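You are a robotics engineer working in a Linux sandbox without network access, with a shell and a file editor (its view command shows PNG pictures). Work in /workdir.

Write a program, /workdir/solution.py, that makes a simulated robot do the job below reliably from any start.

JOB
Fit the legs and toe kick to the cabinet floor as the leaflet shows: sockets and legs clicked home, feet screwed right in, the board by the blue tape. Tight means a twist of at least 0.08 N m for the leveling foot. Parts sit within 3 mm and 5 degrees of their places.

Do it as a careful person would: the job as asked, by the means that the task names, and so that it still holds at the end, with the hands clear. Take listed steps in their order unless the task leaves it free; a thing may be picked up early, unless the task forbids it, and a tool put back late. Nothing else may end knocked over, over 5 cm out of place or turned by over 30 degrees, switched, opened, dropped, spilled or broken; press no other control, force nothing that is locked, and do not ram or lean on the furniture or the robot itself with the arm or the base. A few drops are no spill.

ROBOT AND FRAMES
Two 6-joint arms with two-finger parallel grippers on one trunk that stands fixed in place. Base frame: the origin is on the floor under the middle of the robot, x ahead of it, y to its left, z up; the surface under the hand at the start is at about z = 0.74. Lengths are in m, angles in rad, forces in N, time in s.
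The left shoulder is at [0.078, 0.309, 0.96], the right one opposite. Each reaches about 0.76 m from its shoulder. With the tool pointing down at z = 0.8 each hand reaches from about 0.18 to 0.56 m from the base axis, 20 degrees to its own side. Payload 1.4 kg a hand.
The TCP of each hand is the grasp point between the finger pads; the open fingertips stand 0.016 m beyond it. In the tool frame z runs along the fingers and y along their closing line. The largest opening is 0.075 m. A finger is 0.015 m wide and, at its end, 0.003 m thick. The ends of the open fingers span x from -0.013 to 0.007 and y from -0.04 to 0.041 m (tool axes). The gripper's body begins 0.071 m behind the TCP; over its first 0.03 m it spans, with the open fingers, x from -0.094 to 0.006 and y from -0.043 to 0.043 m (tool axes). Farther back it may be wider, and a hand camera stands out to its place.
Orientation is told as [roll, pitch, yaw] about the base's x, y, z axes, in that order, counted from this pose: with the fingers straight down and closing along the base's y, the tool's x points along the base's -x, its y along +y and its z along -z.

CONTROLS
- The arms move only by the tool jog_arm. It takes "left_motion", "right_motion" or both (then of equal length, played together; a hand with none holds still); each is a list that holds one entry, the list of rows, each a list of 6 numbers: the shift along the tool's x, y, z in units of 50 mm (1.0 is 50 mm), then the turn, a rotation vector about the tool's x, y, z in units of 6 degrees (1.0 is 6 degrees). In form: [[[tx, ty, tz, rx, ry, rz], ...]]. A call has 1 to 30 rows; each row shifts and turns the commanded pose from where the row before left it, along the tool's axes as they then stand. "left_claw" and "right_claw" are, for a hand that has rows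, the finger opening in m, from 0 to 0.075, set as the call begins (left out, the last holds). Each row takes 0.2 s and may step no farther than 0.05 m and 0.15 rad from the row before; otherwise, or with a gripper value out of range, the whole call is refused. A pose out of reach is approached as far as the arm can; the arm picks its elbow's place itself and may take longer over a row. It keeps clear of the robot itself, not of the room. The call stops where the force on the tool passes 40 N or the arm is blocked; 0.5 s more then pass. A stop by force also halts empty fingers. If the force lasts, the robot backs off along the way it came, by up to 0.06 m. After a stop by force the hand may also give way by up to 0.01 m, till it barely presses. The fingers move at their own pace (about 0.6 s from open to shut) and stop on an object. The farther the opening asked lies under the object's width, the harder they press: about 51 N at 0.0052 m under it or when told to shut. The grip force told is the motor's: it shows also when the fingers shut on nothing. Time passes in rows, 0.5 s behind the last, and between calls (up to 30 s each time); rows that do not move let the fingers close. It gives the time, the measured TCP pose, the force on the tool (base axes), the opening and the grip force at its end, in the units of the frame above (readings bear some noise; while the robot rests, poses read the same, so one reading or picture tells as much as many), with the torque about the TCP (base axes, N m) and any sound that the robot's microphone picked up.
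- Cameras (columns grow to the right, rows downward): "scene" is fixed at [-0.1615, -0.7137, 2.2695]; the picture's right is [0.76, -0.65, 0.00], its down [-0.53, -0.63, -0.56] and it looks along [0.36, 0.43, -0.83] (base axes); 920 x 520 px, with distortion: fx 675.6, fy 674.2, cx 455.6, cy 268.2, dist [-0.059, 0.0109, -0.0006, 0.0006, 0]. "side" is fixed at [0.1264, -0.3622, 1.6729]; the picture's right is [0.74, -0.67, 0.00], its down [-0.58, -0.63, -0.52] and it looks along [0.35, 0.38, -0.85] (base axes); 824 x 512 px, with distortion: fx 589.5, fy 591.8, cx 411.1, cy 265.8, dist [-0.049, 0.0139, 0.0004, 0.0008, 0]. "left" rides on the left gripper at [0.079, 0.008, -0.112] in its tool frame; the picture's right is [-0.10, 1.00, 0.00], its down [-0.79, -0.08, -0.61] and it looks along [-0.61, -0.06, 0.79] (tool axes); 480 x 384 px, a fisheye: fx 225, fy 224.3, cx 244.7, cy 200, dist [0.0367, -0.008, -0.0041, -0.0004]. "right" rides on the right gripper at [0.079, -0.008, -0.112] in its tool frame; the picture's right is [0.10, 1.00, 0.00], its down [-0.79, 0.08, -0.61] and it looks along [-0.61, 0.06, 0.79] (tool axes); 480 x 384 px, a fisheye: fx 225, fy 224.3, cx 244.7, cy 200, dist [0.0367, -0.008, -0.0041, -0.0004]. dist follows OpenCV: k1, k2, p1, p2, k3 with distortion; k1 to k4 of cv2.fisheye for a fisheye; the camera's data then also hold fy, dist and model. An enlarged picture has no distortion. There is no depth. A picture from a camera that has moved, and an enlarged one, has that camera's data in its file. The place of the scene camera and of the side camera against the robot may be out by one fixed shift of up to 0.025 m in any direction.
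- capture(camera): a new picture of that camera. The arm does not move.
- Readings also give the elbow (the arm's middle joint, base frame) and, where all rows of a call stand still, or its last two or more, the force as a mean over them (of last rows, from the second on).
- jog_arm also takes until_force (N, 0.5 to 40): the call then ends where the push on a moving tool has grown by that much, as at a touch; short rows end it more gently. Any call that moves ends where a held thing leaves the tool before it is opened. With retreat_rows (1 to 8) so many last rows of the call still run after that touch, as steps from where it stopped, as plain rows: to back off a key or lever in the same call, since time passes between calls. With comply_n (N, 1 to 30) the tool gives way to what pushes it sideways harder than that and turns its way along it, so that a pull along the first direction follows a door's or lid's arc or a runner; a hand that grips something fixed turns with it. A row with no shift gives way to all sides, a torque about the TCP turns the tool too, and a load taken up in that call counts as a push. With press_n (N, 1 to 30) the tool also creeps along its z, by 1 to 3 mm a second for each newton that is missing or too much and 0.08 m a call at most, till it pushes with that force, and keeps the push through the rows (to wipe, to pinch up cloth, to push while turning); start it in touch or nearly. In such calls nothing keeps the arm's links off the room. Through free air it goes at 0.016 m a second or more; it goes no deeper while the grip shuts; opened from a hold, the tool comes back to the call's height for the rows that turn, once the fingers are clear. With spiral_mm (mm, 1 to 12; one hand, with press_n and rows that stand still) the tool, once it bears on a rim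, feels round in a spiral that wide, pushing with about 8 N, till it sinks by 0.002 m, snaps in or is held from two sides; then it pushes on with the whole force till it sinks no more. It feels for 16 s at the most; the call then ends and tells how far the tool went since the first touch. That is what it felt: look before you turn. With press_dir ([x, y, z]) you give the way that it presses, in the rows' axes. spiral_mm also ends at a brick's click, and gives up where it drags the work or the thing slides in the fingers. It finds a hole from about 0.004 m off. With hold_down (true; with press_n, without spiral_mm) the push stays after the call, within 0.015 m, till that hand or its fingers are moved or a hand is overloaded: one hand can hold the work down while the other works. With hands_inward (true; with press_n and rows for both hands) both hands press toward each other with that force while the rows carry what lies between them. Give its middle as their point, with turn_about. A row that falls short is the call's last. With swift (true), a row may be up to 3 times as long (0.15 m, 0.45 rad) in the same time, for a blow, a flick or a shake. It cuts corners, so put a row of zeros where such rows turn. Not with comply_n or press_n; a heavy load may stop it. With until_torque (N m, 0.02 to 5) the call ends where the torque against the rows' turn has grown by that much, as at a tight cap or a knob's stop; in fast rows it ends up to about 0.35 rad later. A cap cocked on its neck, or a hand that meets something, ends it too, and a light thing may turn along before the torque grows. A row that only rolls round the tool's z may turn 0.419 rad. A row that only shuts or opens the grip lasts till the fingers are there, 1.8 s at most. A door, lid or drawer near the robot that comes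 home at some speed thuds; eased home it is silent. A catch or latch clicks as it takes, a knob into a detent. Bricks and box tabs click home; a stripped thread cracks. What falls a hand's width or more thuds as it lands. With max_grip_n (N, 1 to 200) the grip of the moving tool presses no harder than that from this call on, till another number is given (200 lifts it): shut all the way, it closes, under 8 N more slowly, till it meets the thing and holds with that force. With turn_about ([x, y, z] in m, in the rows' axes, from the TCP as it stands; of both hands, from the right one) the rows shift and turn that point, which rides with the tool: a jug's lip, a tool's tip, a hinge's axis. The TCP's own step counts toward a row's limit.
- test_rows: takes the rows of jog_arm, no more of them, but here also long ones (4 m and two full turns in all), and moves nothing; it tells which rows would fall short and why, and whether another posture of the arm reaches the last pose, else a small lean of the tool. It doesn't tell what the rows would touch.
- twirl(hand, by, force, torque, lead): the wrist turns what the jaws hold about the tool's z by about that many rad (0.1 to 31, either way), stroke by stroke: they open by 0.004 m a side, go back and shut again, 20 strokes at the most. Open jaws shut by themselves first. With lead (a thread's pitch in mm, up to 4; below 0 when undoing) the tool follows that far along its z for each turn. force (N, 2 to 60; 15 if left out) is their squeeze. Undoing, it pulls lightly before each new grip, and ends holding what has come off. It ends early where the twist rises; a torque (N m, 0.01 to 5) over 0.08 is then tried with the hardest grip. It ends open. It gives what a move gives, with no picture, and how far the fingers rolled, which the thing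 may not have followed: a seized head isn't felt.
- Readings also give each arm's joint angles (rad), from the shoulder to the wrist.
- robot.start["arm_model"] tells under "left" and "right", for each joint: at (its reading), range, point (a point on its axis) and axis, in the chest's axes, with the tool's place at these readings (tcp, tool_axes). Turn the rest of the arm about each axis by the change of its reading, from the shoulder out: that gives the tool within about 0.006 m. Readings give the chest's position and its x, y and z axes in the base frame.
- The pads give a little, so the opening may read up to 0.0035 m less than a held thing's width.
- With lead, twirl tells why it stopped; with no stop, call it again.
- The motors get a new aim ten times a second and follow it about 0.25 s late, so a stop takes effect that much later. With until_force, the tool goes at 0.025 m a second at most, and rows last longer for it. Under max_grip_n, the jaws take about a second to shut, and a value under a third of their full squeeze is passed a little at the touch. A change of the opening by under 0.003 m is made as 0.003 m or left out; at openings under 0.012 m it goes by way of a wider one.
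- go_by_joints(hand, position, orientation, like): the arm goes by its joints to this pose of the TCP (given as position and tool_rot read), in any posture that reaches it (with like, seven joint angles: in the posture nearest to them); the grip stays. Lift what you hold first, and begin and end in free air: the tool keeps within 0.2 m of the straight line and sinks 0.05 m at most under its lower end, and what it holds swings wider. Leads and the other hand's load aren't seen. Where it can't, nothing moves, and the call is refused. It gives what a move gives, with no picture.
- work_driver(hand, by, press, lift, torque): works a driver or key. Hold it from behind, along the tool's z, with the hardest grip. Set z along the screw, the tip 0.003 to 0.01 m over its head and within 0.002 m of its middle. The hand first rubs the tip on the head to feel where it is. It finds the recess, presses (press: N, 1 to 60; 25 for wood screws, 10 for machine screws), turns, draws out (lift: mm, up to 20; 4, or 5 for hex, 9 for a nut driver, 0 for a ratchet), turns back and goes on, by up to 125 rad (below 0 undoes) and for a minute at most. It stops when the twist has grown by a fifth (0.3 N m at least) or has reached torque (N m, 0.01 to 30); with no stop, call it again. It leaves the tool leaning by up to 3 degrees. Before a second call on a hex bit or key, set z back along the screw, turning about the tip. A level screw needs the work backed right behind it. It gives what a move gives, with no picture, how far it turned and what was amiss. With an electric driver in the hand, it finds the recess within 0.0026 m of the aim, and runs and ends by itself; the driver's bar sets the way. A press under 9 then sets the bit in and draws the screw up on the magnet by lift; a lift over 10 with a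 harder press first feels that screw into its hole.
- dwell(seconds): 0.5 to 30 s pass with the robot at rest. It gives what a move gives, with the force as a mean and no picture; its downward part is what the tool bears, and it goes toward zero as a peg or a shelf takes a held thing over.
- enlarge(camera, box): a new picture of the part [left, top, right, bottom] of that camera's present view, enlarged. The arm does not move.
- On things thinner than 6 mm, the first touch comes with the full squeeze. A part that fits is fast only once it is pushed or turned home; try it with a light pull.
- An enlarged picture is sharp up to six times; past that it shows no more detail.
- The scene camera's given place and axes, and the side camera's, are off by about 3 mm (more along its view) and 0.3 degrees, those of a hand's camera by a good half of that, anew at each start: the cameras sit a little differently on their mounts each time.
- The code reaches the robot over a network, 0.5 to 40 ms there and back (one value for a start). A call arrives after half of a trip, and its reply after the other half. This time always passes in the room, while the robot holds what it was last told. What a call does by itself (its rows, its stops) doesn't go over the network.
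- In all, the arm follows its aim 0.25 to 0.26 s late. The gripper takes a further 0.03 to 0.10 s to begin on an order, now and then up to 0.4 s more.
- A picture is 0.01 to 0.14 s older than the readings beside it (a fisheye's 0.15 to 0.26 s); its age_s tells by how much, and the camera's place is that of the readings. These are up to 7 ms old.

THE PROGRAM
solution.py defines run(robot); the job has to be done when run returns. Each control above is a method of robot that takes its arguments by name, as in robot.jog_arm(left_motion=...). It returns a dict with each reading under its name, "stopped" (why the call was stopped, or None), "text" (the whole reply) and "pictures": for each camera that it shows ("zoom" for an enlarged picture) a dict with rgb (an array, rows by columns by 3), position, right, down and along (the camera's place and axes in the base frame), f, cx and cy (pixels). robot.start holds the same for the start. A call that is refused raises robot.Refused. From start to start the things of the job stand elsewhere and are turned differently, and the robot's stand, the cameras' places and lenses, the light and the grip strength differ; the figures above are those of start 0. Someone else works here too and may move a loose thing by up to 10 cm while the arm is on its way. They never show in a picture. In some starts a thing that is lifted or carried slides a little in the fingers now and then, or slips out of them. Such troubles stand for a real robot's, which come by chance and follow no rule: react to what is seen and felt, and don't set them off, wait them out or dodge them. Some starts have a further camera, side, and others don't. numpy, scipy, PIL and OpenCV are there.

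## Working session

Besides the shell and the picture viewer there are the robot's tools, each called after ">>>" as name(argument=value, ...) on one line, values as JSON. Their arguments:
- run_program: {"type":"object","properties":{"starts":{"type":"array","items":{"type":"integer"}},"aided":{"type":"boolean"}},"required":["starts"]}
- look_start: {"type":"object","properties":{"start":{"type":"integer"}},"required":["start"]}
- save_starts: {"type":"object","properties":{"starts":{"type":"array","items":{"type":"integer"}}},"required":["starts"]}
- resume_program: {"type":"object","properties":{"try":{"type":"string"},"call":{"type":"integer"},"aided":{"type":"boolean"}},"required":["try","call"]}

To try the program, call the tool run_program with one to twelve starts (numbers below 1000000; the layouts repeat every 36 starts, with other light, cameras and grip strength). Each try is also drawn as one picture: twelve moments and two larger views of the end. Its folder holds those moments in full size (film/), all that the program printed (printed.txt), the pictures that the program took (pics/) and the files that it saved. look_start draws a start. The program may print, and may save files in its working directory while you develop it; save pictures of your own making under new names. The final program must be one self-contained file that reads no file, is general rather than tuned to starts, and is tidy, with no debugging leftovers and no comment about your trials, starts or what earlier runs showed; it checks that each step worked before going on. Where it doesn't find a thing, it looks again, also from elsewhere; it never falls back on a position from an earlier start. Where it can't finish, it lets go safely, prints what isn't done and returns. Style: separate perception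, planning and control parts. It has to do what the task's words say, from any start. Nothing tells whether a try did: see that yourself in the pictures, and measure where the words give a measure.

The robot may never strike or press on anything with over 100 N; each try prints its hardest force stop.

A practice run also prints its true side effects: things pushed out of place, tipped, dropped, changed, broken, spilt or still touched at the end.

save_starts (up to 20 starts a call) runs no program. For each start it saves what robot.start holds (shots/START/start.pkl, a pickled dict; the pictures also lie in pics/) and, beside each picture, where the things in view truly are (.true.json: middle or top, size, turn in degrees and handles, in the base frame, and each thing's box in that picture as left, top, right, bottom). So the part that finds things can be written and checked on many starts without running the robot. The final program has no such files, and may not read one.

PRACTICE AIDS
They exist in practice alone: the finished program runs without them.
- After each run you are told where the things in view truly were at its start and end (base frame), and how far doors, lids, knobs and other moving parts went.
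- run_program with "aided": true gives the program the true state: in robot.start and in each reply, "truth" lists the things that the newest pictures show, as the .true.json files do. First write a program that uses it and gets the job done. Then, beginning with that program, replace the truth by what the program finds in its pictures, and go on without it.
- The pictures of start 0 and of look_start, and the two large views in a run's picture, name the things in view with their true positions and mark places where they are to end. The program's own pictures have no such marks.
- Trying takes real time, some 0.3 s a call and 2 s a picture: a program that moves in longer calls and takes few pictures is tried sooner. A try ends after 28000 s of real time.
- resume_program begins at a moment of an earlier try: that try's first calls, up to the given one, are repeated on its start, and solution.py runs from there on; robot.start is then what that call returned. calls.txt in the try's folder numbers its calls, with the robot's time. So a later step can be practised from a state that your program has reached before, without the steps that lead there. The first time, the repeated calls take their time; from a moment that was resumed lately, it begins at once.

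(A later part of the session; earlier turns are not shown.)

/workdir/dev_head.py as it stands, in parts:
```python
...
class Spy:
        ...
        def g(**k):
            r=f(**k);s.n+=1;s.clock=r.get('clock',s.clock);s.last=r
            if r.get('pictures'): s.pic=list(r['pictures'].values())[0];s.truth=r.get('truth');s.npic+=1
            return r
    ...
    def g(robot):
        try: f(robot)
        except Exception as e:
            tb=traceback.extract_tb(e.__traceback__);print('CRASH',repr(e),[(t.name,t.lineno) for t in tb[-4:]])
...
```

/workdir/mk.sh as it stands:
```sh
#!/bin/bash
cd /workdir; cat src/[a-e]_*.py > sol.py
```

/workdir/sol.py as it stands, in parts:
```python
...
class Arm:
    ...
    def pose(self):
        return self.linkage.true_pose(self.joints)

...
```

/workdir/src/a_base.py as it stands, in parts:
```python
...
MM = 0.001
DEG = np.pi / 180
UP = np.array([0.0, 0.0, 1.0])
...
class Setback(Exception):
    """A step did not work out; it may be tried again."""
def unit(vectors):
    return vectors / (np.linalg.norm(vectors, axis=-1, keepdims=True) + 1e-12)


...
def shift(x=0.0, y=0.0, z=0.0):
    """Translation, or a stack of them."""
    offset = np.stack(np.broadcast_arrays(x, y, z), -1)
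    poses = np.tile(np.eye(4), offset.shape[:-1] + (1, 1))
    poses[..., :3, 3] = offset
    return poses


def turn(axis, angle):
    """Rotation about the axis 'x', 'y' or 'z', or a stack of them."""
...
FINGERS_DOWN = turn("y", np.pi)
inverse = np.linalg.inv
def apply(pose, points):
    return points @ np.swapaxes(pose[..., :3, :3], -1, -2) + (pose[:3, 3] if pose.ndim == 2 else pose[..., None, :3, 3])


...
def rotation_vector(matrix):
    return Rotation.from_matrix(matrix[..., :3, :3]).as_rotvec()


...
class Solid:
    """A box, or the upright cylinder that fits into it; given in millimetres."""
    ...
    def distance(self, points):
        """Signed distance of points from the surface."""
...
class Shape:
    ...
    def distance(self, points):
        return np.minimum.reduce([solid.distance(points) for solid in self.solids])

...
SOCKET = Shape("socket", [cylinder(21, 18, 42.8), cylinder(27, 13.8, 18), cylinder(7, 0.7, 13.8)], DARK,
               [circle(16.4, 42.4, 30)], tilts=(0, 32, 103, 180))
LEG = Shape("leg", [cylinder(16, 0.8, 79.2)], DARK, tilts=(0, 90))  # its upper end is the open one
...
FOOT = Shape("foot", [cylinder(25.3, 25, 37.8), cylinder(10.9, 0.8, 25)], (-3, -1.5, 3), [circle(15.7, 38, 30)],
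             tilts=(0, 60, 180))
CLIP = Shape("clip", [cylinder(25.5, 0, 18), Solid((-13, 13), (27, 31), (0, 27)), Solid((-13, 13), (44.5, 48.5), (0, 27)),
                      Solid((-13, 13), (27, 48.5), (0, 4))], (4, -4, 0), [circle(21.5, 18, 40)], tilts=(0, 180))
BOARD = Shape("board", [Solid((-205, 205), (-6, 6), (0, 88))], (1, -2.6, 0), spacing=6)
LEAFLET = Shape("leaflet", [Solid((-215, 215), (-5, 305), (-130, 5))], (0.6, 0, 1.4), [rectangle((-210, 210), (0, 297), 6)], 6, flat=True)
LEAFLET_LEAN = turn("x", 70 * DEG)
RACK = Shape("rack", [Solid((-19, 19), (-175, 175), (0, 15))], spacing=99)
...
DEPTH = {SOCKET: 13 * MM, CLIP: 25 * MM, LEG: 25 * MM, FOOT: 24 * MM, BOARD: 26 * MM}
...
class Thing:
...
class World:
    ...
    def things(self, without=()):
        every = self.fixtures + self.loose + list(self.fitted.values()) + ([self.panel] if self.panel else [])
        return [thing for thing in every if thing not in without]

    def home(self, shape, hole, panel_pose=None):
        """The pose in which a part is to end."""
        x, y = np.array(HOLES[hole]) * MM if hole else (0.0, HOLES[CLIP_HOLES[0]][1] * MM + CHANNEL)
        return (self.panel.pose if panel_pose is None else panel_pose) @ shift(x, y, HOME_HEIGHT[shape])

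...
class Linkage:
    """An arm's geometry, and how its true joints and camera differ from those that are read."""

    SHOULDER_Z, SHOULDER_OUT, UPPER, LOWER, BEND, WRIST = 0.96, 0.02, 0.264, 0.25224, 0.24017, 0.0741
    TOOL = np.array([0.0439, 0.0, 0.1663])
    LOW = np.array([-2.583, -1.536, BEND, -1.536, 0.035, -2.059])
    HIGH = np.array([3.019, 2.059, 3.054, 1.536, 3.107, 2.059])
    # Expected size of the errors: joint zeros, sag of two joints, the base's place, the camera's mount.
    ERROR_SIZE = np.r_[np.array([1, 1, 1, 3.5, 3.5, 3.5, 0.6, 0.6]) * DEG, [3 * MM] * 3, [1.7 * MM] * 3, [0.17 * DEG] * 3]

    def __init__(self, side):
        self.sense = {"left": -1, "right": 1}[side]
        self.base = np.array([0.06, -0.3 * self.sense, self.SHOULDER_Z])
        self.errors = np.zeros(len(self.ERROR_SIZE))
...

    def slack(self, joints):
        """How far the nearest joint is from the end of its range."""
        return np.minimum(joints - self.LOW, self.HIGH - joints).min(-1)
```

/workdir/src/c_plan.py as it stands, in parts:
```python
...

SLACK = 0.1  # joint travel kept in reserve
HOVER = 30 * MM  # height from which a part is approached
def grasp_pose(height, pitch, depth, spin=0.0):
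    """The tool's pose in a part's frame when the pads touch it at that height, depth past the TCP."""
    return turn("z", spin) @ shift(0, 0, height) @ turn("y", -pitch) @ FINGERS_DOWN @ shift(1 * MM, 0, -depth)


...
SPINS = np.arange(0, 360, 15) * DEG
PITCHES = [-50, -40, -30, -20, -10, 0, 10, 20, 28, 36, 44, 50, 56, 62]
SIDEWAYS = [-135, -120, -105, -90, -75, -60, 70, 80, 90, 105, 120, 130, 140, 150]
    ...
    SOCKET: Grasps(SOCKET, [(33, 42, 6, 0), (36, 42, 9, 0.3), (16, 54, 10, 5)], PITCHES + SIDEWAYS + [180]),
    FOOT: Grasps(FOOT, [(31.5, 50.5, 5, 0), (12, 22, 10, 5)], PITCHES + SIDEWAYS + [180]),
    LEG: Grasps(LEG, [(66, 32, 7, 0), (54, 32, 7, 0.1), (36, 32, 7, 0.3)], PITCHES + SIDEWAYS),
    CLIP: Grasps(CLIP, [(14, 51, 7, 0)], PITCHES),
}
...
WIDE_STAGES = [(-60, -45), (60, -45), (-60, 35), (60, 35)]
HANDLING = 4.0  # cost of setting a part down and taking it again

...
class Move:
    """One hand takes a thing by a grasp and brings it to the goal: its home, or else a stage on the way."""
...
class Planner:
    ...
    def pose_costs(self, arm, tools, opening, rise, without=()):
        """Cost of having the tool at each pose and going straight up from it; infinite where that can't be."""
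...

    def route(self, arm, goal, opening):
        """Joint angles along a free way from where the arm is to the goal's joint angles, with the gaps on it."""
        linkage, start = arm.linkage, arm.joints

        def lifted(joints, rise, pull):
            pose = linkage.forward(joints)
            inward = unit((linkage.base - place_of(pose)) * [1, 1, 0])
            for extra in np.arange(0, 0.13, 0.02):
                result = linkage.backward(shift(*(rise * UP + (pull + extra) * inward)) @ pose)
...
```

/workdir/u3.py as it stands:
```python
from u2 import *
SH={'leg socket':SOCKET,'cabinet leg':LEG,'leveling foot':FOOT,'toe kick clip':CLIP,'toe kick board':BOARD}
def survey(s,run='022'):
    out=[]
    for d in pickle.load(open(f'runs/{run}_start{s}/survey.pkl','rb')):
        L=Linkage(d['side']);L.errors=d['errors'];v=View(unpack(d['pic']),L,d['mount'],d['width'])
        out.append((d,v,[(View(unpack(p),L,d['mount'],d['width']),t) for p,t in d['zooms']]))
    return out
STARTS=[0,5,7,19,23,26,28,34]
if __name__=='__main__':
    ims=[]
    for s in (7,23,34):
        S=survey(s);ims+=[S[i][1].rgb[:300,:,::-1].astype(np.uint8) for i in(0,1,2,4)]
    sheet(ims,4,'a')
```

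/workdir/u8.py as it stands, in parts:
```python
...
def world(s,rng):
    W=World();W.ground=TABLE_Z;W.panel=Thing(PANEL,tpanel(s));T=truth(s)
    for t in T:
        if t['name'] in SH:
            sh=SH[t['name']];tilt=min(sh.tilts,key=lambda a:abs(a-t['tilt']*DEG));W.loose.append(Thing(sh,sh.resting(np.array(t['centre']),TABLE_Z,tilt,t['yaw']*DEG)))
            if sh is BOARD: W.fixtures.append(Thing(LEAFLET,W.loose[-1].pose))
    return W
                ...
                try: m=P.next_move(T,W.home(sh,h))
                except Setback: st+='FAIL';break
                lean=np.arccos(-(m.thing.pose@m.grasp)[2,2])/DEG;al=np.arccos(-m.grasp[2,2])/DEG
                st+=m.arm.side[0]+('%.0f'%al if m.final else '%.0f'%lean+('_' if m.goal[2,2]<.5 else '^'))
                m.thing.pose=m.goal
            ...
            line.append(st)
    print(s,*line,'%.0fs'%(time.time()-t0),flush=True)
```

View /workdir/v/a.png

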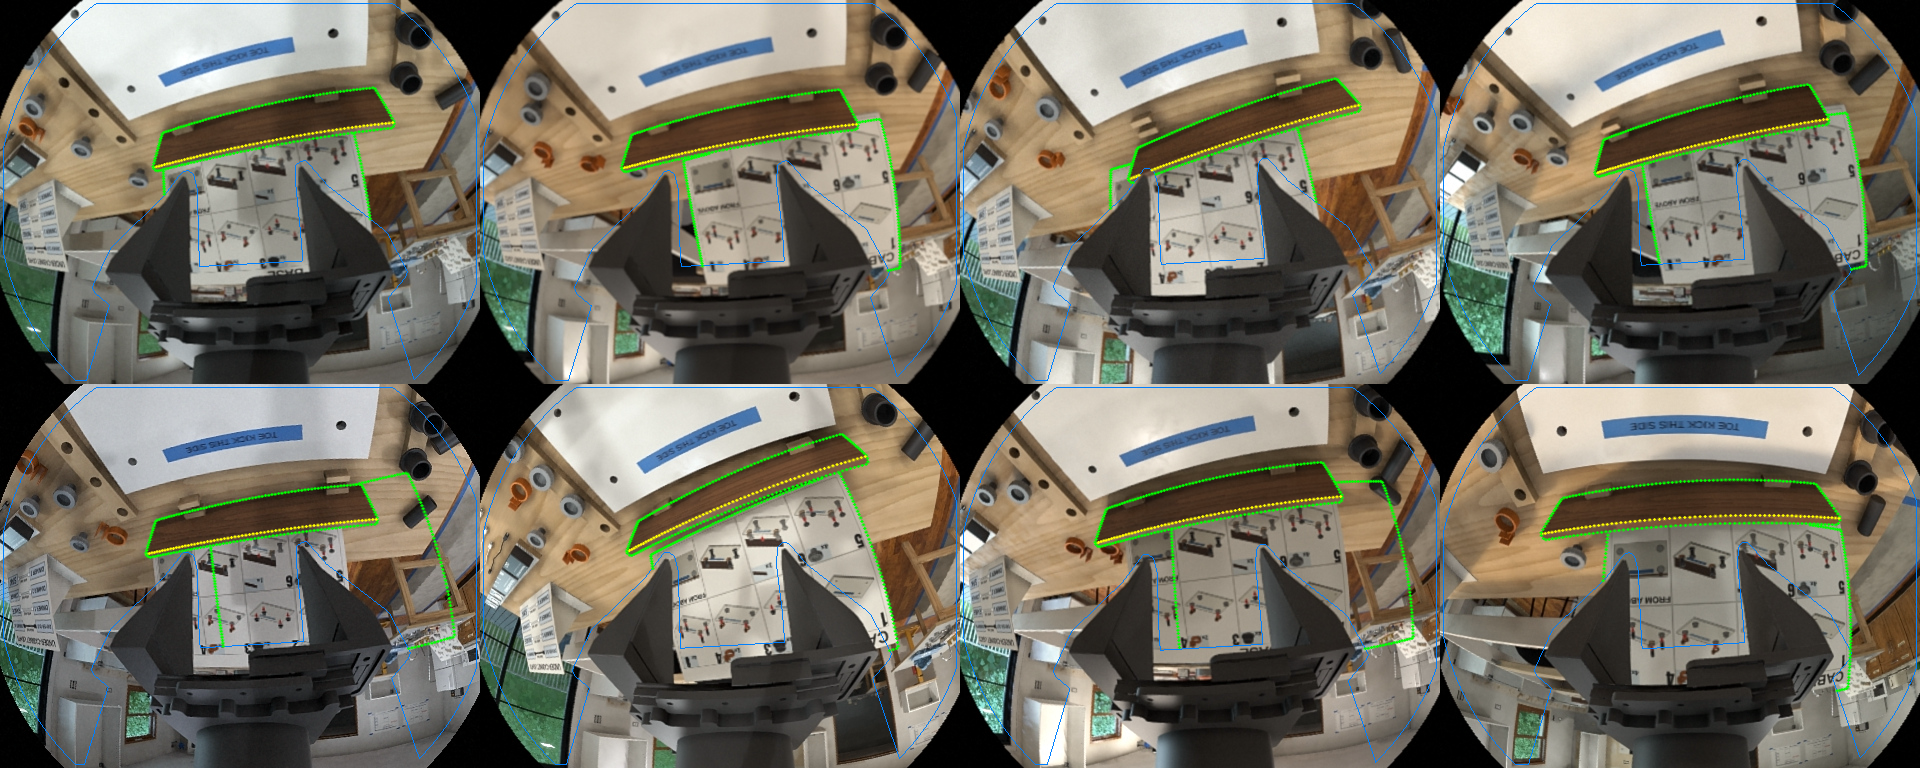

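```bash
cd /workdir && python - <<'E'
s=open('src/a_base.py').read()
s=s.replace("[Solid((-215, 215), (-5, 305), (-130, 5))]","[Solid((-215, 215), (-25, 305), (-110, 6))]").replace('LEAFLET_LEAN = turn("x", 70 * DEG)','LEAFLET_LEAN = shift(0, 0, 18 * MM) @ turn("x", 61 * DEG)')
open('src/a_base.py','w').write(s)
s=open('src/c_plan.py').read()
s=s.replace("44, 50, 56, 62]","44, 50, 55, 59, 64]").replace("[(31.5, 50.5, 5, 0), (12, 22, 10, 5)]","[(31.5, 50.5, 5, 0), (33, 50.5, 11, 1.5), (12, 22, 10, 5)]").replace("[(14, 51, 7, 0)]","[(14, 51, 7, 0), (15, 51, 11, 1.5)]")
s=s.replace("SLACK = 0.1  # joint travel kept in reserve","SLACK = 0.08  # joint travel kept in reserve")
s=s.replace('''    def slack(self, joints):''','''    def slack(self, joints):''')
s=s.replace('''    def route(self''','''    def rake(self, things):
        """A thing, an arm, the pose in which its shut fingers hook that thing, and the shift that draws it nearer."""
        best = (np.inf,)
        for thing, arm in itertools.product(things, self.arms):
            bearing = np.arctan2(*(thing.middle - arm.linkage.base)[1::-1])
            for heading in bearing + np.array([0, -15, 15, -30, 30]) * DEG:
                outward, axis = np.array([np.cos(heading), np.sin(heading), 0]), thing.pose[:3, 2]
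                if abs(axis[2]) > 0.8 and thing.shape in BORES:
                    radius, height = BORES[thing.shape]
                    hooks = [apply(thing.pose, height * UP) - radius * outward]
                else:
                    across = unit(np.cross(axis, UP)) * np.sign(np.cross(axis, UP) @ outward)
                    hooks = [thing.middle + along * MM * axis + 16 * MM * unit(0.7 * across + UP) for along in (-25, 0, 25)]
                tools = np.array([shift(*hook) @ turn("z", heading) @ turn("y", -pitch * DEG) @ FINGERS_DOWN
                                  @ shift(-6 * MM, 0, -5 * MM) @ turn("z", roll * DEG) for hook, pitch, roll in
                                  itertools.product(hooks, (40, 48, 54, 60, 66), (-90, -60, -30, 0, 30, 60, 90))])
                for length in (70 * MM, 50 * MM, 30 * MM):
                    draw = shift(*-length * outward)
                    points = np.vstack([apply(shift(*-share * length * outward) @ thing.pose, thing.shape.corners) for share in (0.5, 1)])
                    gap = min(other.shape.distance(apply(inverse(other.pose), points)).min() for other in self.world.things([thing]))
                    costs = (sum(self.pose_costs(arm, poses, 0.0, 25 * MM, [thing]) for poses in (tools, draw @ tools))
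                             + 300 * max(8 * MM - gap, 0) - 30 * length + 4 * abs(heading - bearing) + self.random.random(len(tools)))
                    if costs.min() < best[0]:
                        best = costs.min(), thing, arm, tools[costs.argmin()], -length * outward
        if len(best) == 1:
            raise Setback(f"a {things[0].shape.name} is out of reach")
        return best[1:]

    def board_move(self, board, home):
        """The board's move, and the skewed grasp with which it is first taken.

        Far out, the fingers can't stand parallel to the board: it is pinched askew and swings into line as it rises.
        """
        best, contact = (np.inf,), shift(0, 0, 70 * MM)
        skews, leans = np.arange(-36, 37, 4) * DEG, np.arange(-5, 5.1, 1) * DEG
        for arm, along, spin, pitch in itertools.product(self.arms, np.arange(-120, 121, 30) * MM, (0, np.pi), np.arange(-40, 61, 10) * DEG):
            grasp = shift(along, 0, 0) @ grasp_pose(70 * MM, pitch, 4 * MM, spin)
            puts = self.pose_costs(arm, home @ turn("x", leans) @ grasp, 30 * MM, DEPTH[BOARD] + 8 * MM, [board]) + (leans / (2.5 * DEG)) ** 2
            if np.isfinite(puts.min()):
                pinches = contact @ turn("x", skews) @ inverse(contact) @ grasp
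                takes = self.pose_costs(arm, board.pose @ pinches, 60 * MM, 30 * MM, [board]) + (skews / (16 * DEG)) ** 2
                cost = puts.min() + takes.min() + (along / (50 * MM)) ** 2 + self.random.random() / 2
                if cost < best[0]:
                    goal = home @ turn("x", leans[puts.argmin()])
                    best = cost, Move(cost, arm, board, grasp, 12 * MM, goal, True), pinches[takes.argmin()]
        if len(best) == 1:
            raise Setback("no way was found to bring the board to its place")
        return best[1:]

    def route(self''')
s=s.replace('HANDLING = 4.0','BORES = {CLIP: (21.5 * MM, 18 * MM), SOCKET: (16.4 * MM, 43 * MM), FOOT: (15.7 * MM, 38 * MM), LEG: (11.5 * MM, 80 * MM)}\nHANDLING = 4.0')
open('src/c_plan.py','w').write(s)
s=open('src/a_base.py').read()
s=s.replace("LOW = np.array([-2.583, -1.536, BEND, -1.536","LOW = np.array([-2.583, -1.536, BEND + 0.12, -1.536")
open('src/a_base.py','w').write(s)
s=open('u8.py').read()
s=s.replace("W.fixtures.append(Thing(LEAFLET,W.loose[-1].pose))","W.fixtures.append(Thing(LEAFLET,W.loose[-1].pose@shift({5:-.08,34:-.08,0:.047,7:.09}.get(s,0),.06,0)@LEAFLET_LEAN))")
s=s.replace("except Setback: st+='FAIL';break","""except Setback:
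                    try: t,a,tool,d=P.rake(T);t.pose=shift(*d)@t.pose;st+='RAKE%s%.0f/%.0f'%(a.side[0],np.arccos(-tool[2,2])/DEG,np.linalg.norm(d)/MM);continue
                    except Setback: st+='FAIL';break""")
s=s.replace("    print(s,*line,","""    try: m,g=P.board_move([t for t in W.loose if t.shape is BOARD][0],W.home(BOARD,None));b='%s x%.0f p%.0f sk%.0f ln%.0f'%(m.arm.side[0],m.grasp[0,3]/MM,np.arccos(-m.grasp[2,2])/DEG,np.linalg.norm(rotation_vector(g@inverse(m.grasp)))/DEG,np.arccos(m.goal[2,2].clip(-1,1))/DEG)
    except Setback: b='BFAIL'
    line=[x for x in line if 'FAIL' in x or 'RAKE' in x]+[b]
    print(s,*line,""")
open('u8.py','w').write(s)
E
./mk.sh; export OMP_NUM_THREADS=1; (python u8.py "range(0,36,2)" > v/o1 2>&1 &); python u8.py "range(1,36,2)" > v/o2 2>&1; sleep 15; cat v/o1 v/o2 | sort -n | sed 's/ [0-9]*s$//' | cut -c1-200 | paste -sd'|'
```

```text
0 RAKEl40/70RAKEl40/70l50 l x-0 p20 sk24 ln2|1 l x-1 p0 sk4 ln0|2 l x-2 p10 sk12 ln0|3 l x-2 p20 sk8 ln0|4 l x-2 p10 sk4 ln0|5 l x-0 p20 sk24 ln2|6 l x-2 p10 sk0 ln0|7 RAKEl40/70RAKEl40/30l36^l0 l x-2 p10 sk4 ln0|8 l x0 p10 sk12 ln0|9 l x-2 p10 sk12 ln0|10 r x64 p50 sk24 ln1|11 RAKEl40/70RAKEl40/70l50 l x-1 p0 sk4 ln0|12 l x0 p10 sk12 ln0|13 l x-2 p20 sk8 ln0|14 l x-1 p0 sk4 ln0|15 RAKEl40/70l70 l x86 p60 sk24 ln5|16 l x-2 p10 sk12 ln0|17 l x0 p10 sk0 ln0|18 RAKEl40/70l40 l x28 p40 sk28 ln4|19 l x-0 p20 sk20 ln0|20 l x0 p10 sk12 ln0|21 RAKEr54/70RAKEr40/50r36^l10 r x64 p50 sk28 ln2|22 RAKEl40/70l40 l x-30 p10 sk16 ln0|23 RAKEl54/70RAKEl40/70l40 l x-0 p20 sk32 ln4|24 RAKEr40/70r36(l0/180) l x-0 p20 sk16 ln0|25 l x-0 p10 sk0 ln0|26 l x-2 p10 sk4 ln0|27 l x-64 p50 sk32 ln5|28 RAKEr54/70r44^l10 RAKEl40/70l64 RAKEl40/70l50_l55 l x28 p40 sk28 ln2|29 l x0 p10 sk12 ln0|30 l x0 p10 sk4 ln0|31 l x-2 p20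 sk8 ln0|32 l x-1 p0 sk4 ln0|33 l x-2 p20 sk4 ln0|34 l x-1 p0 sk4 ln0|35 RAKEl40/70l60 l x0 p10 sk16 ln0
```

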